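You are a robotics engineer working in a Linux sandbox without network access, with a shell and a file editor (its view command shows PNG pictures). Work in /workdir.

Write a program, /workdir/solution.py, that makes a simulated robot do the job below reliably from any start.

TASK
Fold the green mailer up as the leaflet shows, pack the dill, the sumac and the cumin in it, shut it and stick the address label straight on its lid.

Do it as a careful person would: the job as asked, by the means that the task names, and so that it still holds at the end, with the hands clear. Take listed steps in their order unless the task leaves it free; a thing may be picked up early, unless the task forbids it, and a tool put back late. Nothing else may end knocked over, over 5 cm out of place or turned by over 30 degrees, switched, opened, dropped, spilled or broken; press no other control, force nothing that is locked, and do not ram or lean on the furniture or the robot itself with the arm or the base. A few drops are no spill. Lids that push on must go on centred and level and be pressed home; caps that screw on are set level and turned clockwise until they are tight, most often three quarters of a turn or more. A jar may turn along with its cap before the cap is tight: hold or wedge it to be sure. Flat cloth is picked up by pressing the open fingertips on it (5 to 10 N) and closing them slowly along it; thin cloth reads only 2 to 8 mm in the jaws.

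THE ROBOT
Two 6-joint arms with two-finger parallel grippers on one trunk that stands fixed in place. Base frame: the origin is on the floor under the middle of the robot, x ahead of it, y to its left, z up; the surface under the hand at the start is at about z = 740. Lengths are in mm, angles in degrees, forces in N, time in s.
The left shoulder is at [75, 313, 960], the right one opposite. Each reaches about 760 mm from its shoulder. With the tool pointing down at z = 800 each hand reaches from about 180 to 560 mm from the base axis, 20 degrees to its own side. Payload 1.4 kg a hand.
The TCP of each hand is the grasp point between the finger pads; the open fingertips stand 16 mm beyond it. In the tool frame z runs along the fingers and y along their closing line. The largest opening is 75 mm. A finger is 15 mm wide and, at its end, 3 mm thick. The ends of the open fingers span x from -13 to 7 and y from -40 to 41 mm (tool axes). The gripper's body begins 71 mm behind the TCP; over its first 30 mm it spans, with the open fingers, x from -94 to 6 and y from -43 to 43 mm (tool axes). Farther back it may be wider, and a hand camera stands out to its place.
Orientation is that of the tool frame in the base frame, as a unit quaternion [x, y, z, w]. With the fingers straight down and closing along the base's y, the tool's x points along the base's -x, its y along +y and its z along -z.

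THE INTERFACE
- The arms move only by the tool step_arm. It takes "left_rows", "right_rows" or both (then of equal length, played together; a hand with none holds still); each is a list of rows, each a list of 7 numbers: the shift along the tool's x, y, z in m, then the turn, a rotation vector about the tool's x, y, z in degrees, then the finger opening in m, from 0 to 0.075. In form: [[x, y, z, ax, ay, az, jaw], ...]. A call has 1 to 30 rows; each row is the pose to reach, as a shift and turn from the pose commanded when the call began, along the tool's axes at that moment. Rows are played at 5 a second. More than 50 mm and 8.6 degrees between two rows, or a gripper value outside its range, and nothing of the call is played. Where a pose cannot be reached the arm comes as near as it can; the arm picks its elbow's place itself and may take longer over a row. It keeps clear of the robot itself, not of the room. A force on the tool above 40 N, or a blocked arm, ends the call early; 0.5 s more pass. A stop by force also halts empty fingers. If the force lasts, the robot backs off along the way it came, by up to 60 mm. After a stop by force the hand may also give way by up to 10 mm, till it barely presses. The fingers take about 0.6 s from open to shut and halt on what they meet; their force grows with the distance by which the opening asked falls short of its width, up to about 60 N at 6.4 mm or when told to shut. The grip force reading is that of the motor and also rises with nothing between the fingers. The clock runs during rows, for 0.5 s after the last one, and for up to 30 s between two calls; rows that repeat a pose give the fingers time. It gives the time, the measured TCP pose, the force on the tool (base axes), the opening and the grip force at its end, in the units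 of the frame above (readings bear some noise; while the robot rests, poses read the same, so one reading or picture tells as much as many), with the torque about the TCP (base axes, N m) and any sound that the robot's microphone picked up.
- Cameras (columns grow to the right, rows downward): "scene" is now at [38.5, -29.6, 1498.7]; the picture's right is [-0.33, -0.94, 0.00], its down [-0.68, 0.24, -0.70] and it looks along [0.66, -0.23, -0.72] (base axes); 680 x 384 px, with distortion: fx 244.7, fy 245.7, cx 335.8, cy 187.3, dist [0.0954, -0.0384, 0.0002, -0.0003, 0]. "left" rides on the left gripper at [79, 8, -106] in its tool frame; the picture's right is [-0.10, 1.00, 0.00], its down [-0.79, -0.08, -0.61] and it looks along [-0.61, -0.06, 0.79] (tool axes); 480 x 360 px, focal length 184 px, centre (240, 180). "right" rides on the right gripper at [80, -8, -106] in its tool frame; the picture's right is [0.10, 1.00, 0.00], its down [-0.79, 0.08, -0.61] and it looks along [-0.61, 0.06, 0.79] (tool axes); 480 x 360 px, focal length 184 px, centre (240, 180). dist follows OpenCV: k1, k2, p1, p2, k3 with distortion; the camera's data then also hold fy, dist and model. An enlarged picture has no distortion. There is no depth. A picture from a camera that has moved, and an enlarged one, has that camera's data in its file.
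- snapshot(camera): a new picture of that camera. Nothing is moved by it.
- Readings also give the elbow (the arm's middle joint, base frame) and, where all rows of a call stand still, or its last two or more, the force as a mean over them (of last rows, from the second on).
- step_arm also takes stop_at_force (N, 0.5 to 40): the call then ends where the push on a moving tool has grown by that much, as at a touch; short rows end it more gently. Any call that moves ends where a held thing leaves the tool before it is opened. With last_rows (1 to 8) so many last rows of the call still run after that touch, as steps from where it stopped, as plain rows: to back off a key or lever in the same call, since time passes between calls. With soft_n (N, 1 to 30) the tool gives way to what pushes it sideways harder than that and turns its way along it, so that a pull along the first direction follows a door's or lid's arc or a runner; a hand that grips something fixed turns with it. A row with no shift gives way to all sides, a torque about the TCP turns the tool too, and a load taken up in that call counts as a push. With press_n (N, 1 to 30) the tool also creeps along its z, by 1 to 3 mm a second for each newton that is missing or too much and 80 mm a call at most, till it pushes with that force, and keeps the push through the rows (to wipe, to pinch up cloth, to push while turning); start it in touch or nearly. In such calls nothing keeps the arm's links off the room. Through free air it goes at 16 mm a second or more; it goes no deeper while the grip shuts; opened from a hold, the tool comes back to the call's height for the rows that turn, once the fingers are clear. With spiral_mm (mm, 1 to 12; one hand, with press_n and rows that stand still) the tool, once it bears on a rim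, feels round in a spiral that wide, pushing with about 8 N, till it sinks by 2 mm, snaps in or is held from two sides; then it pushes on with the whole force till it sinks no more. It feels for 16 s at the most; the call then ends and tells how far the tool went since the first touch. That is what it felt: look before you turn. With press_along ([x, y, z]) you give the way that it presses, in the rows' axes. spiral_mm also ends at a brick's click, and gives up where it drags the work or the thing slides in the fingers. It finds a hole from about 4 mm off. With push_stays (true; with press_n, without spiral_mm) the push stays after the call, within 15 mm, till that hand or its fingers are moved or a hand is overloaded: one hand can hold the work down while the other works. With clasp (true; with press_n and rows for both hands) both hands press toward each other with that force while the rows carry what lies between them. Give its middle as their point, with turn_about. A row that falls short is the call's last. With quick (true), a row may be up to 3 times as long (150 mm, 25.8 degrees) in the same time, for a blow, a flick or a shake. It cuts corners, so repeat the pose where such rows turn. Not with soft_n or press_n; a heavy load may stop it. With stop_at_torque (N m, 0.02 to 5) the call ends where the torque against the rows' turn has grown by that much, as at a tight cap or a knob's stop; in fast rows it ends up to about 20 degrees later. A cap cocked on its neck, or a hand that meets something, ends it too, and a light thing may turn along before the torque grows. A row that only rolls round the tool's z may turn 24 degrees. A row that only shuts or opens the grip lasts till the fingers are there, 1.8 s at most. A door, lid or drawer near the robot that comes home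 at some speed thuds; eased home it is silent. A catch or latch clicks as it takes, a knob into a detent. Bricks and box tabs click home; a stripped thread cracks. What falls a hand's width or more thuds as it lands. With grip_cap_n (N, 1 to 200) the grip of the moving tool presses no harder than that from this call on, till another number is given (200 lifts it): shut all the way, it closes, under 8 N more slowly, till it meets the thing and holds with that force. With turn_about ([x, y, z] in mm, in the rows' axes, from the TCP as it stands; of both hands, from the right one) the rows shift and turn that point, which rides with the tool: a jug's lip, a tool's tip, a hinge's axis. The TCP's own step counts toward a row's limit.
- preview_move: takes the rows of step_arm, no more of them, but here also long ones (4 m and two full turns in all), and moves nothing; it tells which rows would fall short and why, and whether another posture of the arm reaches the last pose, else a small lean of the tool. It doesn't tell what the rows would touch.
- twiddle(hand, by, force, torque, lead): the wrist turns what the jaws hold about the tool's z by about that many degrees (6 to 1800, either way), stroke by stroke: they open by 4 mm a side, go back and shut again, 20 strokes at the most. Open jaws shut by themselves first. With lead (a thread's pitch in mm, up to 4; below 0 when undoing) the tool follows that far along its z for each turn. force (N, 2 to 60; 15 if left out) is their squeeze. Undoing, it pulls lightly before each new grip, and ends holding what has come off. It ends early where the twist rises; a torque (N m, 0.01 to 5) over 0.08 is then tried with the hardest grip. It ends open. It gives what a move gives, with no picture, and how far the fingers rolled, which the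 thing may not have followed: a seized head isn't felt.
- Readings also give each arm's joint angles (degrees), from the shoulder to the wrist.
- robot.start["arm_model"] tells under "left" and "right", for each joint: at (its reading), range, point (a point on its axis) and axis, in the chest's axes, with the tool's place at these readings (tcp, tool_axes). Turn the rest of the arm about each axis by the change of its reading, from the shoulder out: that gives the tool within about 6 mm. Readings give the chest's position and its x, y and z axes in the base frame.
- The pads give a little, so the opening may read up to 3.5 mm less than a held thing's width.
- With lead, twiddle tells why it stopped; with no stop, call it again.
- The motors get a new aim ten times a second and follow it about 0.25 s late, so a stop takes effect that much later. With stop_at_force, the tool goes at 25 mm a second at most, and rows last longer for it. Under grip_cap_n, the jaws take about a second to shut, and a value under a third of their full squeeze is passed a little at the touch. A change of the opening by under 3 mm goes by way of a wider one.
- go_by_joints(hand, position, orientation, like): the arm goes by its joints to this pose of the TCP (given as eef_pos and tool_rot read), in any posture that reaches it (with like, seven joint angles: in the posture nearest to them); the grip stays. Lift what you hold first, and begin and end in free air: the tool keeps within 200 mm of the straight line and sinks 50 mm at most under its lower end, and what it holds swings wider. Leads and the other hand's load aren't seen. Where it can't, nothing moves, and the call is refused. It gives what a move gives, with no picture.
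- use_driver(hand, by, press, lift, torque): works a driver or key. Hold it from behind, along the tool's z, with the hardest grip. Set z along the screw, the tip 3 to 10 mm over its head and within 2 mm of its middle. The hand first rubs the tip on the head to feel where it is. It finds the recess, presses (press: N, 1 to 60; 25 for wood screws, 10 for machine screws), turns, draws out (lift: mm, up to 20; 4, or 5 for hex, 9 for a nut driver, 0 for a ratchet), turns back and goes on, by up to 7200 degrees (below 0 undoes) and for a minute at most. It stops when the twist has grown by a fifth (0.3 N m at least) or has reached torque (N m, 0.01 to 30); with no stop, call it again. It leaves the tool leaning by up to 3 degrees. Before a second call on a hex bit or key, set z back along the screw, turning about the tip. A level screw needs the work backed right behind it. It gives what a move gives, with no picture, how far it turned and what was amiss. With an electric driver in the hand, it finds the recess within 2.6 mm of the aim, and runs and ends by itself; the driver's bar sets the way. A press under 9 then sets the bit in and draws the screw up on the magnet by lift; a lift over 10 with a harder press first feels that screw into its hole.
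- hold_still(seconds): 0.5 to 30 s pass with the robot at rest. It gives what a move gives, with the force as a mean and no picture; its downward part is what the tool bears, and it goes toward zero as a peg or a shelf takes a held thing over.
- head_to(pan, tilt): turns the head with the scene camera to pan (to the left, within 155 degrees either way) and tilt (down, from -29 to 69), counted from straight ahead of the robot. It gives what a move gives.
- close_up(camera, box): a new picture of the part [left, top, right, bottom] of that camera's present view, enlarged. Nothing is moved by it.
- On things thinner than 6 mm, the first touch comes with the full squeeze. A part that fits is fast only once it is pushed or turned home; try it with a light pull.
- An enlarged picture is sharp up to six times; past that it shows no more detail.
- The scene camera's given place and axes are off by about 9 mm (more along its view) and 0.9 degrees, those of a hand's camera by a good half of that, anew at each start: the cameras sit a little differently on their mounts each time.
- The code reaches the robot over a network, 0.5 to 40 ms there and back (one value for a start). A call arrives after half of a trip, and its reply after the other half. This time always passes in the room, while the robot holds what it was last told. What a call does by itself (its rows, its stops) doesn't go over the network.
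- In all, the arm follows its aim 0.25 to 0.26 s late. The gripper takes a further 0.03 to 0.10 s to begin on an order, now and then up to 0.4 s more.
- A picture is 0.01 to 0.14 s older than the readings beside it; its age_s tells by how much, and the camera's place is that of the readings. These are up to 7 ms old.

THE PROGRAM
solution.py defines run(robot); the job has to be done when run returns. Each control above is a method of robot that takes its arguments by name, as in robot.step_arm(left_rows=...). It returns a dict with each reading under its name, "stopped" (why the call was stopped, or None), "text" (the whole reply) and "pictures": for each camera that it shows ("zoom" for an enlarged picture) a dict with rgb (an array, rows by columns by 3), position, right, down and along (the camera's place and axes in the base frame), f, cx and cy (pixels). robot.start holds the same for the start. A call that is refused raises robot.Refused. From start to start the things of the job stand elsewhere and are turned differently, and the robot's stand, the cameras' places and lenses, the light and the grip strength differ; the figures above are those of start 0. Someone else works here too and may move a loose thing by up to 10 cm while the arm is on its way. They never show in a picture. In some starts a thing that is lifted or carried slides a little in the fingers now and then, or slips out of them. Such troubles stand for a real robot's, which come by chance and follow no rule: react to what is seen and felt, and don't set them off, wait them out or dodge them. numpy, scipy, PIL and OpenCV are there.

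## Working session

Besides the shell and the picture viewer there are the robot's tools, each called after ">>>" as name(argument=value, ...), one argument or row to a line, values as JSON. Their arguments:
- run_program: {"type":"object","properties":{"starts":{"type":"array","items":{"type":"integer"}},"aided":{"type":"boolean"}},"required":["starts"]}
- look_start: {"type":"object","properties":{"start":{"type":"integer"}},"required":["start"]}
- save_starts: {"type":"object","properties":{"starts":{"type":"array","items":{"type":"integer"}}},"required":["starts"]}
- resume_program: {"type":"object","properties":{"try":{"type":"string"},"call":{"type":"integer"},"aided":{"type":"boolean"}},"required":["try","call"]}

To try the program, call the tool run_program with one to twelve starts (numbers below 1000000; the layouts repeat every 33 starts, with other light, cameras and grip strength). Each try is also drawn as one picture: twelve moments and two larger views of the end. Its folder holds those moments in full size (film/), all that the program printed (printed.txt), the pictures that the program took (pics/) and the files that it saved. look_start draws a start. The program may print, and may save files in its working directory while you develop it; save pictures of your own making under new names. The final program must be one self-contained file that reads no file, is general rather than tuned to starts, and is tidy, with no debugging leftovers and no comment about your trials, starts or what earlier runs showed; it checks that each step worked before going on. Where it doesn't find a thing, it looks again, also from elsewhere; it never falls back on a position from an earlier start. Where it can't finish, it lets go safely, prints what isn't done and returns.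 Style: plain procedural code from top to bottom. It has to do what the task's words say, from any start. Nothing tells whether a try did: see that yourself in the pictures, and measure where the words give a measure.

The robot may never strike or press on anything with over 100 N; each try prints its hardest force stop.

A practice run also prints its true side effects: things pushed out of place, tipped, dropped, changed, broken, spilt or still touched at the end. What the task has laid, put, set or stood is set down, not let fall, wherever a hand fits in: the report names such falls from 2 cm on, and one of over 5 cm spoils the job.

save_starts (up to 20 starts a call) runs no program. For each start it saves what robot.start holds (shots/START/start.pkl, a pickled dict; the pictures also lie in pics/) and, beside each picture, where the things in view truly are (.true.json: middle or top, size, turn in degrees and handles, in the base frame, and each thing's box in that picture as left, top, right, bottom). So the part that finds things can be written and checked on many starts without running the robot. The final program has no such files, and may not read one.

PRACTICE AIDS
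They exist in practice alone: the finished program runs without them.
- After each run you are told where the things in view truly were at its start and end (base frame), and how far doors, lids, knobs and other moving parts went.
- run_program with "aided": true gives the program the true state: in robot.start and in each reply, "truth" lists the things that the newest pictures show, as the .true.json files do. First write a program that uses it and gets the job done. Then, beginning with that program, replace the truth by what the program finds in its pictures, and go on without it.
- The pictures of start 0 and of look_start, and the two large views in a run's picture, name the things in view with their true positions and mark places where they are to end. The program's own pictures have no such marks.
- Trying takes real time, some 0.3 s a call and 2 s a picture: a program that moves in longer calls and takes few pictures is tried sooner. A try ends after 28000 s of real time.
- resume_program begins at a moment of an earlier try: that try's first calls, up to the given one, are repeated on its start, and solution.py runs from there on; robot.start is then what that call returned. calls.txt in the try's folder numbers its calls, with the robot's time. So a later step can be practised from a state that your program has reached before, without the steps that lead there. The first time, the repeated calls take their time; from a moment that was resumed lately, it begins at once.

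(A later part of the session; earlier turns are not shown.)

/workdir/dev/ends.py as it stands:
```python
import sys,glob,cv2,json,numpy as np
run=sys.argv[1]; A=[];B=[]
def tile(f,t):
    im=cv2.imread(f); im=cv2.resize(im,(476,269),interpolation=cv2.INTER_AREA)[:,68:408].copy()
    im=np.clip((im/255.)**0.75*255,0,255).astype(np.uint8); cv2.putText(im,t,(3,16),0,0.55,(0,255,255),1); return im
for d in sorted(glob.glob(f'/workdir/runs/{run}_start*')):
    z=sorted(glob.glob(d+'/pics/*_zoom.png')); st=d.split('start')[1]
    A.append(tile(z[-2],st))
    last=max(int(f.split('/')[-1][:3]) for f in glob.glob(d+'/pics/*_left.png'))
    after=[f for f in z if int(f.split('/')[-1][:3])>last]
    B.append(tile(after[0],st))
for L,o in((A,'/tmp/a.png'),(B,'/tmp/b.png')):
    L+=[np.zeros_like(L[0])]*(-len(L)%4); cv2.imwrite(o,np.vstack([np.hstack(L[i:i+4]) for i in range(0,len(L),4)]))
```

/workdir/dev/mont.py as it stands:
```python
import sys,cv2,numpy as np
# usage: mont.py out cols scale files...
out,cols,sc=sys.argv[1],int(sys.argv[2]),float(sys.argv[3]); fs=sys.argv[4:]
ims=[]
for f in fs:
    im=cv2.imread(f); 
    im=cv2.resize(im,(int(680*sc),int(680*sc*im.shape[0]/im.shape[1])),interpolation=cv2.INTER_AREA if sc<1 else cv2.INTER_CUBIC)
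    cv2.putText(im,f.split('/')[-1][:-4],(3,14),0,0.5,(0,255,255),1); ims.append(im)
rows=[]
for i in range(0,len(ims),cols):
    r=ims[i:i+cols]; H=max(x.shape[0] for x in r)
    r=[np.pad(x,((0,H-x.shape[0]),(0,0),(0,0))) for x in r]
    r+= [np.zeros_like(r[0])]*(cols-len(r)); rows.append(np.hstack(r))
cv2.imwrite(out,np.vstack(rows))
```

>>> run_program(
  starts=[464,466,473,479,480,483,484,485,487,489,490,494],
)

```text
start 464: the program ran to its end; ended at 797 s after 450 calls; force stops 0; side effects: none; picture: runs/082_start464/film.png
truly, at the start (base frame, mm): green mailer middle [452.0, 48.0, 741.0], turned -96.0 degrees; dill middle [434.0, 388.0, 759.0], turned -18.0 degrees; green mailer inside top [456.0, 48.0, 743.0], turned -96.0 degrees; sumac middle [461.0, 469.0, 759.0], turned -18.0 degrees; cumin middle [488.0, 550.0, 759.0], turned -18.0 degrees; address label middle [457.0, -256.0, 815.0], turned -95.0 degrees; label feeder middle [505.0, -260.0, 777.0], turned -95.0 degrees; green mailer right inner wall middle [434.0, -129.0, 741.0], turned to 0.0 degrees (shut 90.0, open 0.0); white parcel board middle [461.0, 469.0, 744.0], turned -18.0 degrees; green mailer right wall top middle [437.0, -101.0, 741.0], turned to -0.0 degrees (shut 90.0, open 0.0); green mailer right front ear middle [370.0, -54.0, 741.0], turned to -0.0 degrees (shut 90.0, open 0.0); green mailer right outer wall middle [440.0, -71.0, 741.0], turned to -0.0 degrees (shut 90.0, open 0.0); green mailer right back ear middle [512.0, -68.0, 741.0], turned to 0.0 degrees (shut 90.0, open 0.0)
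truly, at the end (base frame, mm): green mailer middle [398.0, 13.0, 741.0], turned -88.0 degrees; cumin middle [401.0, 63.0, 754.0], turned -107.0 degrees; address label middle [404.0, -10.0, 794.0], turned -88.0 degrees; white parcel board middle [462.0, 469.0, 744.0], turned -18.0 degrees; label feeder middle [505.0, -260.0, 777.0], turned -95.0 degrees; green mailer left wall top middle [394.0, 103.0, 795.0], turned to 82.1 degrees (shut 90.0, open 0.0); green mailer left front ear middle [367.0, 102.0, 767.0], turned to 89.4 degrees (shut 90.0, open 0.0); green mailer left outer wall middle [394.0, 106.0, 768.0], turned to 89.5 degrees (shut 90.0, open 0.0); green mailer left inner wall middle [394.0, 99.0, 770.0], turned to 97.0 degrees (shut 90.0, open 0.0)
truly, parts that move: green mailer right inner wall turns from 90 (shut) to 0 (open) degrees: 0 at the start, 0 to 100.6 on the way, 97.6 at the end; green mailer right wall top turns from 90 (shut) to 0 (open) degrees: -0 at the start, -0.8 to 98.7 on the way, 81.5 at the end; green mailer right front ear turns from 90 (shut) to 0 (open) degrees: -0 at the start, -2.2 to 161.1 on the way, 89.4 at the end; green mailer right outer wall turns from 90 (shut) to 0 (open) degrees: -0 at the start, -0.1 to 89.8 on the way, 89.5 at the end; green mailer right back ear turns from 90 (shut) to 0 (open) degrees: 0 at the start, -4.1 to 156.3 on the way, 89.4 at the end; green mailer left inner wall turns from 90 (shut) to 0 (open) degrees: -0 at the start, -0 to 108.7 on the way, 97 at the end; green mailer left front ear turns from 90 (shut) to 0 (open) degrees: -0 at the start, -2.2 to 167.6 on the way, 89.4 at the end; green mailer left wall top turns from 90 (shut) to 0 (open) degrees: -0 at the start, -0 to 98.9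 on the way, 82.1 at the end
The mailer is folded, packed, shut and labelled.

start 466: the program ran to its end; ended at 825 s after 468 calls; force stops 0; side effects: none; picture: runs/082_start466/film.png
truly, at the start (base frame, mm): green mailer middle [406.0, -51.0, 741.0], turned -122.0 degrees; dill middle [711.0, 281.0, 759.0], turned 89.0 degrees; green mailer inside top [410.0, -53.0, 743.0], turned -122.0 degrees; sumac middle [626.0, 283.0, 759.0], turned 89.0 degrees; cumin middle [541.0, 285.0, 759.0], turned 89.0 degrees; address label middle [399.0, -415.0, 815.0], turned -78.0 degrees; green mailer right front ear middle [287.0, -106.0, 741.0], turned to -0.0 degrees (shut 90.0, open 0.0); green mailer right outer wall middle [342.0, -152.0, 741.0], turned to -0.0 degrees (shut 90.0, open 0.0); green mailer right wall top middle [327.0, -177.0, 741.0], turned to -0.0 degrees (shut 90.0, open 0.0); green mailer right inner wall middle [311.0, -202.0, 741.0], turned to 0.0 degrees (shut 90.0, open 0.0); green mailer right back ear middle [408.0, -182.0, 741.0], turned to 0.0 degrees (shut 90.0, open 0.0); green mailer front wall middle [345.0, -12.0, 741.0], turned to 0.0 degrees (shut 90.0, open 0.0); green mailer back wall middle [468.0, -89.0, 741.0], turned to -0.0 degrees (shut 90.0, open 0.0); green mailer right lid wing middle [475.0, -213.0, 741.0], turned to 0.0 degrees (shut 90.0, open 0.0); green mailer lid middle [529.0, -127.0, 741.0], turned to -0.0 degrees (shut 90.0, open 0.0); green mailer left front ear middle [404.0, 80.0, 741.0], turned to -0.0 degrees (shut 90.0, open 0.0)
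truly, at the end (base frame, mm): green mailer middle [428.0, 21.0, 741.0], turned -73.0 degrees; dill middle [421.0, 69.0, 754.0], turned 16.0 degrees; address label middle [434.0, 1.0, 794.0], turned -73.0 degrees; label feeder middle [446.0, -405.0, 777.0], turned -78.0 degrees; green mailer left wall top middle [402.0, 107.0, 795.0], turned to 82.6 degrees (shut 90.0, open 0.0); green mailer left front ear middle [376.0, 99.0, 767.0], turned to 89.4 degrees (shut 90.0, open 0.0); green mailer left outer wall middle [401.0, 110.0, 768.0], turned to 89.5 degrees (shut 90.0, open 0.0)
truly, parts that move: green mailer right front ear turns from 90 (shut) to 0 (open) degrees: -0 at the start, -4.5 to 167.9 on the way, 89.4 at the end; green mailer right outer wall turns from 90 (shut) to 0 (open) degrees: -0 at the start, -0.1 to 90.3 on the way, 89.5 at the end; green mailer right wall top turns from 90 (shut) to 0 (open) degrees: -0 at the start, -0.7 to 98.7 on the way, 81.9 at the end; green mailer right inner wall turns from 90 (shut) to 0 (open) degrees: 0 at the start, 0 to 108.6 on the way, 97.3 at the end; green mailer right back ear turns from 90 (shut) to 0 (open) degrees: 0 at the start, -4.2 to 157.1 on the way, 89.4 at the end; green mailer front wall turns from 90 (shut) to 0 (open) degrees: 0 at the start, -1.5 to 136.8 on the way, 88.8 at the end; green mailer back wall turns from 90 (shut) to 0 (open) degrees: -0 at the start, -0 to 91.5 on the way, 91.4 at the end; green mailer right lid wing turns from 90 (shut) to 0 (open) degrees: 0 at the start, 0 to 148.8 on the way, 88.8 at the end
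The mailer is folded, packed, shut and labelled.

start 473: the program ran to its end; ended at 834 s after 474 calls; force stops 0; side effects: none; picture: runs/082_start473/film.png
truly, at the start (base frame, mm): green mailer middle [463.0, -112.0, 741.0], turned -114.0 degrees; dill middle [664.0, 326.0, 759.0], turned 73.0 degrees; green mailer inside top [466.0, -113.0, 743.0], turned -114.0 degrees; sumac middle [583.0, 351.0, 759.0], turned 73.0 degrees; cumin middle [501.0, 375.0, 759.0], turned 73.0 degrees; address label middle [450.0, -391.0, 815.0], turned -74.0 degrees; green mailer front wall middle [396.0, -82.0, 741.0], turned to 0.0 degrees (shut 90.0, open 0.0); green mailer right front ear middle [352.0, -183.0, 741.0], turned to -0.0 degrees (shut 90.0, open 0.0); green mailer left front ear middle [442.0, 18.0, 741.0], turned to -0.0 degrees (shut 90.0, open 0.0); green mailer right outer wall middle [414.0, -221.0, 741.0], turned to -0.0 degrees (shut 90.0, open 0.0); green mailer right wall top middle [401.0, -248.0, 741.0], turned to -0.0 degrees (shut 90.0, open 0.0); green mailer right inner wall middle [389.0, -275.0, 741.0], turned to 0.0 degrees (shut 90.0, open 0.0); green mailer left outer wall middle [512.0, -2.0, 741.0], turned to -0.0 degrees (shut 90.0, open 0.0); green mailer back wall middle [529.0, -142.0, 741.0], turned to -0.0 degrees (shut 90.0, open 0.0); green mailer right back ear middle [483.0, -241.0, 741.0], turned to 0.0 degrees (shut 90.0, open 0.0); green mailer left wall top middle [524.0, 25.0, 741.0], turned to -0.0 degrees (shut 90.0, open 0.0)
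truly, at the end (base frame, mm): green mailer middle [477.0, 17.0, 741.0], turned -74.0 degrees; cumin middle [471.0, 67.0, 754.0], turned 19.0 degrees; address label middle [484.0, -7.0, 794.0], turned -74.0 degrees; label feeder middle [496.0, -378.0, 777.0], turned -74.0 degrees; white parcel board middle [587.0, 355.0, 744.0], turned 72.0 degrees; green mailer left wall top middle [452.0, 104.0, 795.0], turned to 82.0 degrees (shut 90.0, open 0.0)
truly, parts that move: green mailer front wall turns from 90 (shut) to 0 (open) degrees: 0 at the start, -1.6 to 135 on the way, 88.8 at the end; green mailer right front ear turns from 90 (shut) to 0 (open) degrees: -0 at the start, -1.4 to 168.1 on the way, 89.4 at the end; green mailer left front ear turns from 90 (shut) to 0 (open) degrees: -0 at the start, -1.4 to 168 on the way, 89.4 at the end; green mailer right outer wall turns from 90 (shut) to 0 (open) degrees: -0 at the start, -0.1 to 90.2 on the way, 89.5 at the end; green mailer right wall top turns from 90 (shut) to 0 (open) degrees: -0 at the start, -0.7 to 98.9 on the way, 82.5 at the end; green mailer right inner wall turns from 90 (shut) to 0 (open) degrees: 0 at the start, 0 to 106.9 on the way, 96.7 at the end; green mailer left outer wall turns from 90 (shut) to 0 (open) degrees: -0 at the start, -0.1 to 90.5 on the way, 89.5 at the end; green mailer back wall turns from 90 (shut) to 0 (open) degrees: -0 at the start, -0 to 91.5 on the way, 91.4 at the end
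The mailer is folded, packed, shut and labelled.

start 479: the program ran to its end; ended at 568 s after 277 calls; force stops 1, the hardest at 42 N; side effects: none; picture: runs/082_start479/film.png
truly, at the start (base frame, mm): green mailer middle [392.0, -9.0, 741.0], turned -99.0 degrees; dill middle [614.0, 417.0, 759.0], turned 143.0 degrees; green mailer inside top [396.0, -9.0, 743.0], turned -99.0 degrees; sumac middle [563.0, 349.0, 759.0], turned 143.0 degrees; cumin middle [512.0, 282.0, 759.0], turned 143.0 degrees; address label middle [498.0, -358.0, 815.0], turned -106.0 degrees; green mailer right front ear middle [304.0, -106.0, 741.0], turned to -0.0 degrees (shut 90.0, open 0.0); green mailer right outer wall middle [373.0, -127.0, 741.0], turned to -0.0 degrees (shut 90.0, open 0.0); green mailer right wall top middle [368.0, -157.0, 741.0], turned to -0.0 degrees (shut 90.0, open 0.0); green mailer right inner wall middle [364.0, -185.0, 741.0], turned to 0.0 degrees (shut 90.0, open 0.0); green mailer front wall middle [321.0, 3.0, 741.0], turned to 0.0 degrees (shut 90.0, open 0.0); green mailer right back ear middle [445.0, -129.0, 741.0], turned to 0.0 degrees (shut 90.0, open 0.0); green mailer back wall middle [465.0, -20.0, 741.0], turned to -0.0 degrees (shut 90.0, open 0.0); green mailer right lid wing middle [519.0, -132.0, 741.0], turned to 0.0 degrees (shut 90.0, open 0.0); green mailer left front ear middle [340.0, 111.0, 741.0], turned to -0.0 degrees (shut 90.0, open 0.0); green mailer lid middle [535.0, -32.0, 741.0], turned to -0.0 degrees (shut 90.0, open 0.0)
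truly, at the end (base frame, mm): green mailer middle [362.0, 65.0, 788.0], turned -89.0 degrees; dill middle [614.0, 417.0, 759.0], turned 143.0 degrees; green mailer inside top [364.0, 65.0, 784.0], turned -89.0 degrees; sumac middle [563.0, 349.0, 759.0], turned 143.0 degrees; cumin middle [512.0, 282.0, 759.0], turned 143.0 degrees; address label middle [498.0, -358.0, 815.0], turned -106.0 degrees; green mailer left front ear middle [384.0, 155.0, 816.0], turned to 89.4 degrees (shut 90.0, open 0.0); green mailer left outer wall middle [387.0, 159.0, 789.0], turned to 89.5 degrees (shut 90.0, open 0.0); label feeder middle [544.0, -372.0, 777.0], turned -106.0 degrees; green mailer left back ear middle [388.0, 155.0, 761.0], turned to 89.4 degrees (shut 90.0, open 0.0); white parcel board middle [563.0, 349.0, 744.0], turned 143.0 degrees; green mailer left lid wing middle [460.0, 167.0, 742.0], turned to 0.1 degrees (shut 90.0, open 0.0); green mailer front wall middle [386.0, 65.0, 836.0], turned to 90.0 degrees (shut 90.0, open 0.0)
truly, parts that move: green mailer right front ear turns from 90 (shut) to 0 (open) degrees: -0 at the start, -3.9 to 168.5 on the way, 91.5 at the end; green mailer right outer wall turns from 90 (shut) to 0 (open) degrees: -0 at the start, -0.1 to 85.8 on the way, 44.9 at the end; green mailer right wall top turns from 90 (shut) to 0 (open) degrees: -0 at the start, -0.7 to 8.8 on the way, 1.3 at the end; green mailer right inner wall turns from 90 (shut) to 0 (open) degrees: 0 at the start, 0 to 7.8 on the way, 1.4 at the end; green mailer front wall turns from 90 (shut) to 0 (open) degrees: 0 at the start, -1.7 to 136.5 on the way, 90 at the end; green mailer right back ear turns from 90 (shut) to 0 (open) degrees: 0 at the start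, -4.1 to 160.6 on the way, 90.6 at the end; green mailer back wall turns from 90 (shut) to 0 (open) degrees: -0 at the start, -0 to 87.4 on the way, 87 at the end; green mailer right lid wing turns from 90 (shut) to 0 (open) degrees: 0 at the start, 0 to 0 on the way, 0 at the end
Trouble in right_side: stopped in row 15 (left hand): the force on the tool passed its limit at 42 N (the readings are from after the stop); the commanded pose is now the measured one.
Trouble in right_side: the mailer was not found.
Trouble in right_side: the mailer was not found.
Trouble in right_side: the mailer was not found.
Not done: rolling the right side in, packing the tins, bending the tuck flap, bending the right wing, bending the left wing, lowering the lid, shutting the lid, putting the label on, pressing the label down.

start 480: the program ran to its end; ended at 828 s after 472 calls; force stops 0; side effects: none; picture: runs/082_start480/film.png
truly, at the start (base frame, mm): green mailer middle [470.0, -54.0, 741.0], turned -122.0 degrees; dill middle [479.0, 249.0, 759.0], turned 15.0 degrees; green mailer inside top [473.0, -57.0, 743.0], turned -122.0 degrees; sumac middle [456.0, 330.0, 759.0], turned 15.0 degrees; cumin middle [434.0, 412.0, 759.0], turned 15.0 degrees; address label middle [458.0, -417.0, 815.0], turned -54.0 degrees; label feeder middle [497.0, -389.0, 777.0], turned -54.0 degrees; green mailer right inner wall middle [375.0, -206.0, 741.0], turned to 0.0 degrees (shut 90.0, open 0.0); white parcel board middle [456.0, 330.0, 744.0], turned 15.0 degrees; green mailer right wall top middle [390.0, -182.0, 741.0], turned to -0.0 degrees (shut 90.0, open 0.0); green mailer right outer wall middle [406.0, -156.0, 741.0], turned to -0.0 degrees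 (shut 90.0, open 0.0); green mailer right back ear middle [472.0, -185.0, 741.0], turned to 0.0 degrees (shut 90.0, open 0.0); green mailer right front ear middle [351.0, -110.0, 741.0], turned to -0.0 degrees (shut 90.0, open 0.0); green mailer right lid wing middle [539.0, -217.0, 741.0], turned to 0.0 degrees (shut 90.0, open 0.0)
truly, at the end (base frame, mm): green mailer middle [433.0, 18.0, 741.0], turned -72.0 degrees; cumin middle [424.0, 63.0, 754.0], turned -52.0 degrees; address label middle [440.0, -3.0, 794.0], turned -73.0 degrees; white parcel board middle [453.0, 349.0, 744.0], turned 12.0 degrees; label feeder middle [497.0, -389.0, 777.0], turned -54.0 degrees; green mailer left wall top middle [406.0, 104.0, 795.0], turned to 83.5 degrees (shut 90.0, open 0.0); green mailer left outer wall middle [405.0, 108.0, 768.0], turned to 89.5 degrees (shut 90.0, open 0.0)
truly, parts that move: green mailer right inner wall turns from 90 (shut) to 0 (open) degrees: 0 at the start, 0 to 107.7 on the way, 97.5 at the end; green mailer right wall top turns from 90 (shut) to 0 (open) degrees: -0 at the start, -0.8 to 98.9 on the way, 81.7 at the end; green mailer right outer wall turns from 90 (shut) to 0 (open) degrees: -0 at the start, -0.1 to 90.4 on the way, 89.5 at the end; green mailer right back ear turns from 90 (shut) to 0 (open) degrees: 0 at the start, -4.2 to 157.8 on the way, 89.4 at the end; green mailer right front ear turns from 90 (shut) to 0 (open) degrees: -0 at the start, -3 to 168 on the way, 89.4 at the end; green mailer right lid wing turns from 90 (shut) to 0 (open) degrees: 0 at the start, 0 to 152.4 on the way, 88.8 at the end; green mailer front wall turns from 90 (shut) to 0 (open) degrees: 0 at the start, -1.6 to 136 on the way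, 88.1 at the end; green mailer left front ear turns from 90 (shut) to 0 (open) degrees: -0 at the start, -3.4 to 165.9 on the way, 89.4 at the end
The mailer is folded, packed, shut and labelled.

start 483: the program ran to its end; ended at 806 s after 461 calls; force stops 0; side effects: none; picture: runs/082_start483/film.png
truly, at the start (base frame, mm): green mailer middle [365.0, -27.0, 741.0], turned -81.0 degrees; dill middle [560.0, 286.0, 759.0], turned 77.0 degrees; green mailer inside top [368.0, -26.0, 743.0], turned -81.0 degrees; sumac middle [477.0, 305.0, 759.0], turned 77.0 degrees; cumin middle [394.0, 325.0, 759.0], turned 77.0 degrees; address label middle [395.0, -344.0, 815.0], turned -117.0 degrees; green mailer front wall middle [293.0, -39.0, 741.0], turned to 0.0 degrees (shut 90.0, open 0.0); green mailer right front ear middle [312.0, -147.0, 741.0], turned to -0.0 degrees (shut 90.0, open 0.0); green mailer left front ear middle [276.0, 70.0, 741.0], turned to -0.0 degrees (shut 90.0, open 0.0); green mailer right outer wall middle [384.0, -146.0, 741.0], turned to -0.0 degrees (shut 90.0, open 0.0); green mailer left outer wall middle [345.0, 91.0, 741.0], turned to -0.0 degrees (shut 90.0, open 0.0); green mailer back wall middle [437.0, -15.0, 741.0], turned to -0.0 degrees (shut 90.0, open 0.0); green mailer right wall top middle [389.0, -175.0, 741.0], turned to -0.0 degrees (shut 90.0, open 0.0); green mailer left wall top middle [340.0, 121.0, 741.0], turned to -0.0 degrees (shut 90.0, open 0.0); green mailer right back ear middle [453.0, -124.0, 741.0], turned to 0.0 degrees (shut 90.0, open 0.0); green mailer right inner wall middle [393.0, -204.0, 741.0], turned to 0.0 degrees (shut 90.0, open 0.0)
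truly, at the end (base frame, mm): green mailer middle [433.0, 21.0, 741.0], turned -84.0 degrees; dill middle [443.0, -29.0, 754.0], turned 25.0 degrees; cumin middle [439.0, 66.0, 754.0], turned 17.0 degrees; address label middle [436.0, 3.0, 794.0], turned -84.0 degrees; label feeder middle [438.0, -366.0, 777.0], turned -117.0 degrees; white parcel board middle [477.0, 305.0, 744.0], turned 77.0 degrees; green mailer left wall top middle [424.0, 111.0, 795.0], turned to 81.5 degrees (shut 90.0, open 0.0); green mailer left front ear middle [397.0, 108.0, 767.0], turned to 89.4 degrees (shut 90.0, open 0.0); green mailer left outer wall middle [424.0, 114.0, 768.0], turned to 89.5 degrees (shut 90.0, open 0.0)
truly, parts that move: green mailer front wall turns from 90 (shut) to 0 (open) degrees: 0 at the start, -1.7 to 135.7 on the way, 88.8 at the end; green mailer right front ear turns from 90 (shut) to 0 (open) degrees: -0 at the start, -2.6 to 169.1 on the way, 89.4 at the end; green mailer left front ear turns from 90 (shut) to 0 (open) degrees: -0 at the start, -2.6 to 167.7 on the way, 89.4 at the end; green mailer right outer wall turns from 90 (shut) to 0 (open) degrees: -0 at the start, -0.1 to 90.4 on the way, 89.5 at the end; green mailer left outer wall turns from 90 (shut) to 0 (open) degrees: -0 at the start, -0.1 to 90.5 on the way, 89.5 at the end; green mailer back wall turns from 90 (shut) to 0 (open) degrees: -0 at the start, -0 to 91.5 on the way, 91.4 at the end; green mailer right wall top turns from 90 (shut) to 0 (open) degrees: -0 at the start, -0.7 to 98.7 on the way, 80.7 at the end; green mailer left wall top turns from 90 (shut) to 0 (open) degrees: -0 at the start, -0 to 98.6 on the way, 81.5 at the end
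The mailer is folded, packed, shut and labelled.

start 484: the program ran to its end; ended at 875 s after 493 calls; force stops 0; side effects: none; picture: runs/082_start484/film.png
truly, at the start (base frame, mm): green mailer middle [349.0, -31.0, 741.0], turned -88.0 degrees; dill middle [517.0, 376.0, 759.0], turned 141.0 degrees; green mailer inside top [353.0, -31.0, 743.0], turned -88.0 degrees; sumac middle [464.0, 310.0, 759.0], turned 141.0 degrees; cumin middle [411.0, 244.0, 759.0], turned 141.0 degrees; address label middle [337.0, -440.0, 815.0], turned -98.0 degrees; green mailer left inner wall middle [343.0, 147.0, 741.0], turned to -0.0 degrees (shut 90.0, open 0.0); green mailer right front ear middle [280.0, -143.0, 741.0], turned to -0.0 degrees (shut 90.0, open 0.0); green mailer right outer wall middle [352.0, -151.0, 741.0], turned to -0.0 degrees (shut 90.0, open 0.0); green mailer left wall top middle [344.0, 119.0, 741.0], turned to -0.0 degrees (shut 90.0, open 0.0); green mailer front wall middle [276.0, -33.0, 741.0], turned to 0.0 degrees (shut 90.0, open 0.0); green mailer right wall top middle [353.0, -181.0, 741.0], turned to -0.0 degrees (shut 90.0, open 0.0); green mailer right back ear middle [423.0, -139.0, 741.0], turned to 0.0 degrees (shut 90.0, open 0.0); green mailer left outer wall middle [345.0, 89.0, 741.0], turned to -0.0 degrees (shut 90.0, open 0.0); green mailer right inner wall middle [354.0, -210.0, 741.0], turned to 0.0 degrees (shut 90.0, open 0.0); green mailer back wall middle [422.0, -29.0, 741.0], turned to -0.0 degrees (shut 90.0, open 0.0)
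truly, at the end (base frame, mm): green mailer middle [438.0, 6.0, 741.0], turned -76.0 degrees; dill middle [455.0, -40.0, 754.0], turned 84.0 degrees; cumin middle [434.0, 51.0, 754.0], turned 103.0 degrees; address label middle [443.0, -13.0, 794.0], turned -76.0 degrees; label feeder middle [384.0, -447.0, 777.0], turned -98.0 degrees; white parcel board middle [464.0, 310.0, 744.0], turned 141.0 degrees; green mailer left wall top middle [416.0, 94.0, 795.0], turned to 81.8 degrees (shut 90.0, open 0.0); green mailer left front ear middle [390.0, 87.0, 767.0], turned to 89.4 degrees (shut 90.0, open 0.0); green mailer left outer wall middle [415.0, 97.0, 768.0], turned to 89.5 degrees (shut 90.0, open 0.0)
truly, parts that move: green mailer left inner wall turns from 90 (shut) to 0 (open) degrees: -0 at the start, -0 to 108.5 on the way, 97.3 at the end; green mailer right front ear turns from 90 (shut) to 0 (open) degrees: -0 at the start, -3.3 to 166.9 on the way, 89.4 at the end; green mailer right outer wall turns from 90 (shut) to 0 (open) degrees: -0 at the start, -0.1 to 90.2 on the way, 89.5 at the end; green mailer left wall top turns from 90 (shut) to 0 (open) degrees: -0 at the start, -0 to 96.9 on the way, 81.8 at the end; green mailer front wall turns from 90 (shut) to 0 (open) degrees: 0 at the start, -1.6 to 136.2 on the way, 88.8 at the end; green mailer right wall top turns from 90 (shut) to 0 (open) degrees: -0 at the start, -0.7 to 96.7 on the way, 81.6 at the end; green mailer right back ear turns from 90 (shut) to 0 (open) degrees: 0 at the start, -3.7 to 158.9 on the way, 89.4 at the end; green mailer left outer wall turns from 90 (shut) to 0 (open) degrees: -0 at the start, -0 to 90.5 on the way, 89.5 at the end
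Trouble in left_wing: the left wing crease stands at only 2 degrees.
The mailer is folded, packed, shut and labelled.

start 485: the program ran to its end; ended at 792 s after 458 calls; force stops 0; side effects: none; picture: runs/082_start485/film.png
truly, at the start (base frame, mm): green mailer middle [456.0, -11.0, 741.0], turned -63.0 degrees; dill middle [450.0, 377.0, 759.0], turned -90.0 degrees; green mailer inside top [460.0, -9.0, 743.0], turned -63.0 degrees; sumac middle [535.0, 377.0, 759.0], turned -90.0 degrees; cumin middle [620.0, 377.0, 759.0], turned -90.0 degrees; address label middle [484.0, -342.0, 815.0], turned -112.0 degrees; green mailer front wall middle [391.0, -44.0, 741.0], turned to 0.0 degrees (shut 90.0, open 0.0); green mailer left front ear middle [342.0, 54.0, 741.0], turned to -0.0 degrees (shut 90.0, open 0.0); green mailer right front ear middle [443.0, -141.0, 741.0], turned to -0.0 degrees (shut 90.0, open 0.0); green mailer left outer wall middle [401.0, 96.0, 741.0], turned to -0.0 degrees (shut 90.0, open 0.0); green mailer left wall top middle [388.0, 122.0, 741.0], turned to -0.0 degrees (shut 90.0, open 0.0); green mailer right outer wall middle [511.0, -118.0, 741.0], turned to -0.0 degrees (shut 90.0, open 0.0); green mailer left inner wall middle [374.0, 148.0, 741.0], turned to -0.0 degrees (shut 90.0, open 0.0); green mailer right wall top middle [525.0, -144.0, 741.0], turned to -0.0 degrees (shut 90.0, open 0.0); green mailer back wall middle [521.0, 23.0, 741.0], turned to -0.0 degrees (shut 90.0, open 0.0); green mailer right inner wall middle [538.0, -170.0, 741.0], turned to 0.0 degrees (shut 90.0, open 0.0)
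truly, at the end (base frame, mm): green mailer middle [406.0, 22.0, 741.0], turned -87.0 degrees; cumin middle [409.0, 77.0, 754.0], turned -167.0 degrees; address label middle [407.0, 5.0, 794.0], turned -87.0 degrees; label feeder middle [529.0, -360.0, 777.0], turned -112.0 degrees; white parcel board middle [535.0, 377.0, 744.0], turned -90.0 degrees; green mailer left wall top middle [402.0, 112.0, 795.0], turned to 82.7 degrees (shut 90.0, open 0.0); green mailer left front ear middle [375.0, 111.0, 767.0], turned to 89.4 degrees (shut 90.0, open 0.0); green mailer left outer wall middle [402.0, 116.0, 768.0], turned to 89.5 degrees (shut 90.0, open 0.0)
truly, parts that move: green mailer front wall turns from 90 (shut) to 0 (open) degrees: 0 at the start, 0 to 135.5 on the way, 88.8 at the end; green mailer left front ear turns from 90 (shut) to 0 (open) degrees: -0 at the start, -2.3 to 165.2 on the way, 89.4 at the end; green mailer right front ear turns from 90 (shut) to 0 (open) degrees: -0 at the start, -2.3 to 167.7 on the way, 89.4 at the end; green mailer left outer wall turns from 90 (shut) to 0 (open) degrees: -0 at the start, -0 to 90.5 on the way, 89.5 at the end; green mailer left wall top turns from 90 (shut) to 0 (open) degrees: -0 at the start, -0 to 98.5 on the way, 82.7 at the end; green mailer right outer wall turns from 90 (shut) to 0 (open) degrees: -0 at the start, -0.1 to 89.8 on the way, 89.5 at the end; green mailer left inner wall turns from 90 (shut) to 0 (open) degrees: -0 at the start, -0 to 106.6 on the way, 96.4 at the end; green mailer right wall top turns from 90 (shut) to 0 (open) degrees: -0 at the start, -0.6 to 97.5 on the way, 81.5 at the end
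The mailer is folded, packed, shut and labelled.

start 487: the program ran to its end; ended at 799 s after 463 calls; force stops 0; side effects: none; picture: runs/082_start487/film.png
truly, at the start (base frame, mm): green mailer middle [454.0, 94.0, 741.0], turned -85.0 degrees; dill middle [505.0, 513.0, 759.0], turned -143.0 degrees; green mailer inside top [458.0, 95.0, 743.0], turned -85.0 degrees; sumac middle [556.0, 445.0, 759.0], turned -143.0 degrees; cumin middle [608.0, 378.0, 759.0], turned -143.0 degrees; address label middle [525.0, -287.0, 815.0], turned -60.0 degrees; green mailer right front ear middle [392.0, -21.0, 741.0], turned to -0.0 degrees (shut 90.0, open 0.0); green mailer left inner wall middle [440.0, 273.0, 741.0], turned to -0.0 degrees (shut 90.0, open 0.0); green mailer front wall middle [382.0, 89.0, 741.0], turned to 0.0 degrees (shut 90.0, open 0.0); green mailer left wall top middle [443.0, 244.0, 741.0], turned to -0.0 degrees (shut 90.0, open 0.0); green mailer left front ear middle [375.0, 198.0, 741.0], turned to -0.0 degrees (shut 90.0, open 0.0); green mailer right outer wall middle [464.0, -25.0, 741.0], turned to -0.0 degrees (shut 90.0, open 0.0); green mailer left outer wall middle [445.0, 214.0, 741.0], turned to -0.0 degrees (shut 90.0, open 0.0); green mailer right wall top middle [466.0, -55.0, 741.0], turned to -0.0 degrees (shut 90.0, open 0.0); green mailer right inner wall middle [468.0, -84.0, 741.0], turned to 0.0 degrees (shut 90.0, open 0.0); white parcel board middle [556.0, 445.0, 744.0], turned -143.0 degrees
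truly, at the end (base frame, mm): green mailer middle [389.0, 26.0, 741.0], turned -88.0 degrees; cumin middle [394.0, 73.0, 754.0], turned 155.0 degrees; address label middle [392.0, 2.0, 794.0], turned -89.0 degrees; white parcel board middle [556.0, 445.0, 744.0], turned -143.0 degrees; green mailer left wall top middle [387.0, 116.0, 795.0], turned to 80.9 degrees (shut 90.0, open 0.0); green mailer left front ear middle [359.0, 115.0, 767.0], turned to 89.4 degrees (shut 90.0, open 0.0); label feeder middle [567.0, -263.0, 777.0], turned -60.0 degrees; green mailer left outer wall middle [386.0, 119.0, 768.0], turned to 89.5 degrees (shut 90.0, open 0.0)
truly, parts that move: green mailer right front ear turns from 90 (shut) to 0 (open) degrees: -0 at the start, -1.6 to 168.7 on the way, 89.4 at the end; green mailer left inner wall turns from 90 (shut) to 0 (open) degrees: -0 at the start, -0 to 109.4 on the way, 98.2 at the end; green mailer front wall turns from 90 (shut) to 0 (open) degrees: 0 at the start, 0 to 135.1 on the way, 88.8 at the end; green mailer left wall top turns from 90 (shut) to 0 (open) degrees: -0 at the start, -0 to 98.7 on the way, 80.9 at the end; green mailer left front ear turns from 90 (shut) to 0 (open) degrees: -0 at the start, -1.6 to 165.4 on the way, 89.4 at the end; green mailer right outer wall turns from 90 (shut) to 0 (open) degrees: -0 at the start, -0.1 to 90.4 on the way, 89.5 at the end; green mailer left outer wall turns from 90 (shut) to 0 (open) degrees: -0 at the start, -0.1 to 90.5 on the way, 89.5 at the end; green mailer right wall top turns from 90 (shut) to 0 (open) degrees: -0 at the start, -0.7 to 99.2 on the way, 81.9 at the end
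The mailer is folded, packed, shut and labelled.

start 489: the program ran to its end; ended at 806 s after 459 calls; force stops 0; side effects: none; picture: runs/082_start489/film.png
truly, at the start (base frame, mm): green mailer middle [412.0, 40.0, 741.0], turned -95.0 degrees; dill middle [583.0, 469.0, 759.0], turned 109.0 degrees; green mailer inside top [416.0, 40.0, 743.0], turned -95.0 degrees; sumac middle [503.0, 441.0, 759.0], turned 109.0 degrees; cumin middle [422.0, 414.0, 759.0], turned 109.0 degrees; address label middle [474.0, -328.0, 815.0], turned -94.0 degrees; green mailer right front ear middle [332.0, -63.0, 741.0], turned to -0.0 degrees (shut 90.0, open 0.0); green mailer front wall middle [340.0, 47.0, 741.0], turned to 0.0 degrees (shut 90.0, open 0.0); green mailer right outer wall middle [402.0, -79.0, 741.0], turned to -0.0 degrees (shut 90.0, open 0.0); green mailer right wall top middle [399.0, -109.0, 741.0], turned to -0.0 degrees (shut 90.0, open 0.0); green mailer right inner wall middle [397.0, -138.0, 741.0], turned to 0.0 degrees (shut 90.0, open 0.0); green mailer right back ear middle [474.0, -75.0, 741.0], turned to 0.0 degrees (shut 90.0, open 0.0); green mailer left front ear middle [351.0, 156.0, 741.0], turned to -0.0 degrees (shut 90.0, open 0.0); green mailer back wall middle [485.0, 34.0, 741.0], turned to -0.0 degrees (shut 90.0, open 0.0); green mailer left outer wall middle [423.0, 160.0, 741.0], turned to -0.0 degrees (shut 90.0, open 0.0); green mailer left wall top middle [426.0, 190.0, 741.0], turned to -0.0 degrees (shut 90.0, open 0.0)
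truly, at the end (base frame, mm): green mailer middle [405.0, 15.0, 741.0], turned -89.0 degrees; cumin middle [412.0, 62.0, 754.0], turned 34.0 degrees; address label middle [408.0, -4.0, 794.0], turned -89.0 degrees; white parcel board middle [503.0, 441.0, 744.0], turned 109.0 degrees; label feeder middle [521.0, -331.0, 777.0], turned -94.0 degrees; green mailer left wall top middle [403.0, 105.0, 795.0], turned to 83.5 degrees (shut 90.0, open 0.0); green mailer left front ear middle [376.0, 104.0, 767.0], turned to 89.4 degrees (shut 90.0, open 0.0); green mailer left outer wall middle [403.0, 108.0, 768.0], turned to 89.5 degrees (shut 90.0, open 0.0)
truly, parts that move: green mailer right front ear turns from 90 (shut) to 0 (open) degrees: -0 at the start, -3.1 to 166.3 on the way, 89.4 at the end; green mailer front wall turns from 90 (shut) to 0 (open) degrees: 0 at the start, -1.5 to 136 on the way, 88.8 at the end; green mailer right outer wall turns from 90 (shut) to 0 (open) degrees: -0 at the start, -0.1 to 90.3 on the way, 89.5 at the end; green mailer right wall top turns from 90 (shut) to 0 (open) degrees: -0 at the start, -0.7 to 98.1 on the way, 81.5 at the end; green mailer right inner wall turns from 90 (shut) to 0 (open) degrees: 0 at the start, 0 to 101.2 on the way, 97.6 at the end; green mailer right back ear turns from 90 (shut) to 0 (open) degrees: 0 at the start, -3.8 to 155.6 on the way, 89.4 at the end; green mailer left front ear turns from 90 (shut) to 0 (open) degrees: -0 at the start, -3.1 to 167.8 on the way, 89.4 at the end; green mailer back wall turns from 90 (shut) to 0 (open) degrees: -0 at the start, -0 to 91.5 on the way, 91.4 at the end
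Trouble in pack: the cumin is not where it was seen.
The mailer is folded, packed, shut and labelled.

start 490: the program ran to its end; ended at 811 s after 463 calls; force stops 0; side effects: none; picture: runs/082_start490/film.png
truly, at the start (base frame, mm): green mailer middle [459.0, 6.0, 741.0], turned -76.0 degrees; dill middle [435.0, 444.0, 759.0], turned -163.0 degrees; green mailer inside top [463.0, 7.0, 743.0], turned -76.0 degrees; sumac middle [461.0, 363.0, 759.0], turned -163.0 degrees; cumin middle [486.0, 282.0, 759.0], turned -163.0 degrees; address label middle [432.0, -369.0, 815.0], turned -103.0 degrees; label feeder middle [478.0, -381.0, 777.0], turned -103.0 degrees; white parcel board middle [461.0, 363.0, 744.0], turned -163.0 degrees; green mailer right front ear middle [416.0, -117.0, 741.0], turned to -0.0 degrees (shut 90.0, open 0.0); green mailer right inner wall middle [502.0, -167.0, 741.0], turned to 0.0 degrees (shut 90.0, open 0.0); green mailer right wall top middle [495.0, -139.0, 741.0], turned to -0.0 degrees (shut 90.0, open 0.0); green mailer right outer wall middle [488.0, -110.0, 741.0], turned to -0.0 degrees (shut 90.0, open 0.0); green mailer left inner wall middle [417.0, 180.0, 741.0], turned to -0.0 degrees (shut 90.0, open 0.0)
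truly, at the end (base frame, mm): green mailer middle [425.0, 3.0, 741.0], turned -88.0 degrees; dill middle [433.0, -47.0, 754.0], turned 115.0 degrees; cumin middle [432.0, 46.0, 754.0], turned 139.0 degrees; address label middle [425.0, -14.0, 794.0], turned -88.0 degrees; label feeder middle [478.0, -381.0, 777.0], turned -103.0 degrees; white parcel board middle [461.0, 364.0, 744.0], turned -163.0 degrees; green mailer left wall top middle [422.0, 93.0, 795.0], turned to 83.1 degrees (shut 90.0, open 0.0); green mailer left front ear middle [395.0, 92.0, 767.0], turned to 89.4 degrees (shut 90.0, open 0.0); green mailer left outer wall middle [421.0, 97.0, 768.0], turned to 89.5 degrees (shut 90.0, open 0.0)
truly, parts that move: green mailer right front ear turns from 90 (shut) to 0 (open) degrees: -0 at the start, -3 to 168.4 on the way, 89.4 at the end; green mailer right inner wall turns from 90 (shut) to 0 (open) degrees: 0 at the start, 0 to 100.6 on the way, 97 at the end; green mailer right wall top turns from 90 (shut) to 0 (open) degrees: -0 at the start, -0.6 to 98.9 on the way, 82.1 at the end; green mailer right outer wall turns from 90 (shut) to 0 (open) degrees: -0 at the start, -0 to 90.3 on the way, 89.5 at the end; green mailer left inner wall turns from 90 (shut) to 0 (open) degrees: -0 at the start, -0 to 101.8 on the way, 96.1 at the end; green mailer left wall top turns from 90 (shut) to 0 (open) degrees: -0 at the start, -0 to 98.4 on the way, 83.1 at the end; green mailer left outer wall turns from 90 (shut) to 0 (open) degrees: -0 at the start, -0 to 90.5 on the way, 89.5 at the end; green mailer left back ear turns from 90 (shut) to 0 (open) degrees: 0 at the start, -1.2 to 152.4 on the way, 89.4 at the end
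The mailer is folded, packed, shut and labelled.

start 494: the program ran to its end; ended at 799 s after 467 calls; force stops 0; side effects: none; picture: runs/082_start494/film.png
truly, at the start (base frame, mm): green mailer middle [445.0, 20.0, 741.0], turned -105.0 degrees; dill middle [555.0, 424.0, 759.0], turned 117.0 degrees; green mailer inside top [448.0, 19.0, 743.0], turned -105.0 degrees; sumac middle [479.0, 385.0, 759.0], turned 117.0 degrees; cumin middle [403.0, 346.0, 759.0], turned 117.0 degrees; address label middle [546.0, -288.0, 815.0], turned -124.0 degrees; green mailer right front ear middle [348.0, -68.0, 741.0], turned to -0.0 degrees (shut 90.0, open 0.0); white parcel board middle [479.0, 385.0, 744.0], turned 117.0 degrees; green mailer front wall middle [374.0, 39.0, 741.0], turned to 0.0 degrees (shut 90.0, open 0.0); green mailer right outer wall middle [414.0, -96.0, 741.0], turned to -0.0 degrees (shut 90.0, open 0.0); green mailer right wall top middle [406.0, -125.0, 741.0], turned to -0.0 degrees (shut 90.0, open 0.0); green mailer right inner wall middle [399.0, -153.0, 741.0], turned to 0.0 degrees (shut 90.0, open 0.0); green mailer left inner wall middle [490.0, 193.0, 741.0], turned to -0.0 degrees (shut 90.0, open 0.0); green mailer left front ear middle [403.0, 145.0, 741.0], turned to -0.0 degrees (shut 90.0, open 0.0); green mailer left wall top middle [483.0, 165.0, 741.0], turned to -0.0 degrees (shut 90.0, open 0.0); green mailer right back ear middle [486.0, -104.0, 741.0], turned to 0.0 degrees (shut 90.0, open 0.0)
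truly, at the end (base frame, mm): green mailer middle [395.0, 4.0, 741.0], turned -88.0 degrees; dill middle [401.0, -49.0, 754.0], turned 44.0 degrees; cumin middle [403.0, 51.0, 754.0], turned 52.0 degrees; address label middle [395.0, -16.0, 794.0], turned -88.0 degrees; white parcel board middle [480.0, 386.0, 744.0], turned 117.0 degrees; green mailer left wall top middle [392.0, 94.0, 795.0], turned to 82.3 degrees (shut 90.0, open 0.0); green mailer left front ear middle [365.0, 93.0, 767.0], turned to 89.4 degrees (shut 90.0, open 0.0); label feeder middle [586.0, -315.0, 777.0], turned -124.0 degrees; green mailer left outer wall middle [392.0, 97.0, 768.0], turned to 89.5 degrees (shut 90.0, open 0.0)
truly, parts that move: green mailer right front ear turns from 90 (shut) to 0 (open) degrees: -0 at the start, -3 to 169 on the way, 89.4 at the end; green mailer front wall turns from 90 (shut) to 0 (open) degrees: 0 at the start, 0 to 135.9 on the way, 88.8 at the end; green mailer right outer wall turns from 90 (shut) to 0 (open) degrees: -0 at the start, -0.1 to 90.4 on the way, 89.5 at the end; green mailer right wall top turns from 90 (shut) to 0 (open) degrees: -0 at the start, -0.7 to 99 on the way, 81.1 at the end; green mailer right inner wall turns from 90 (shut) to 0 (open) degrees: 0 at the start, 0 to 108.1 on the way, 98 at the end; green mailer left inner wall turns from 90 (shut) to 0 (open) degrees: -0 at the start, -0 to 109.9 on the way, 96.8 at the end; green mailer left front ear turns from 90 (shut) to 0 (open) degrees: -0 at the start, -3 to 166 on the way, 89.4 at the end; green mailer left wall top turns from 90 (shut) to 0 (open) degrees: -0 at the start, -0 to 98.8 on the way, 82.3 at the end
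The mailer is folded, packed, shut and labelled.
```

```bash
cd /workdir; python3 dev/ends.py 082; python3 dev/margin.py 082; d=runs/082_start479; python3 dev/mont.py /tmp/c.png 3 0.7 $(ls $d/pics/*_zoom.png | tail -16 | head -6); tail -42 $d/calls.txt | tr '\n' ';'; ls $d/film
```

```text
082_start464 back 5.8 front 14.2 skew 0.0
082_start466 back 10.8 front 9.2 skew 0.6
082_start473 back 10.0 front 9.5 skew 0.3
082_start480 back 10.2 front 9.5 skew -0.6
082_start483 back 8.2 front 11.5 skew 0.3
082_start484 back 10.8 front 9.2 skew -0.3
082_start485 back 10.2 front 9.8 skew 0.7
082_start487 back 8.0 front 12.8 skew -0.1
082_start489 back 7.2 front 12.2 skew 0.6
082_start490 back 10.2 front 9.2 skew 0.4
082_start494 back 11.5 front 8.8 skew 0.0
[ 9.36363636 10.54545455] [1.70014584 1.74453101]
236 398.9 s step_arm;237 403.4 s step_arm;238 407.0 s step_arm;239 407.7 s go_by_joints;240 411.4 s step_arm;241 412.2 s go_by_joints;242 415.1 s step_arm;243 415.8 s go_by_joints;244 419.6 s step_arm;245 420.3 s go_by_joints;246 420.3 s close_up;247 430.9 s snapshot;248 431.0 s close_up;249 441.2 s snapshot;250 441.4 s close_up;251 457.3 s snapshot;252 457.4 s close_up;253 468.9 s snapshot;254 469.7 s go_by_joints;255 470.4 s go_by_joints;256 470.4 s close_up;257 482.3 s snapshot;258 482.4 s close_up;259 492.3 s snapshot;260 492.5 s close_up;261 504.6 s snapshot;262 504.7 s close_up;263 517.8 s snapshot;264 518.6 s go_by_joints;265 519.3 s go_by_joints;266 519.3 s close_up;267 532.1 s snapshot;268 532.2 s close_up;269 544.2 s snapshot;270 544.4 s close_up;271 554.6 s snapshot;272 554.7 s close_up;273 565.4 s snapshot;274 566.3 s go_by_joints;275 567.0 s go_by_joints;276 567.7 s go_by_joints;277 568.4 s go_by_joints;00_0s.png
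01_7s.png
02_47s.png
03_88s.png
04_130s.png
05_185s.png
06_269s.png
07_372s.png
08_469s.png
09_505s.png
10_544s.png
11_568s.png
```

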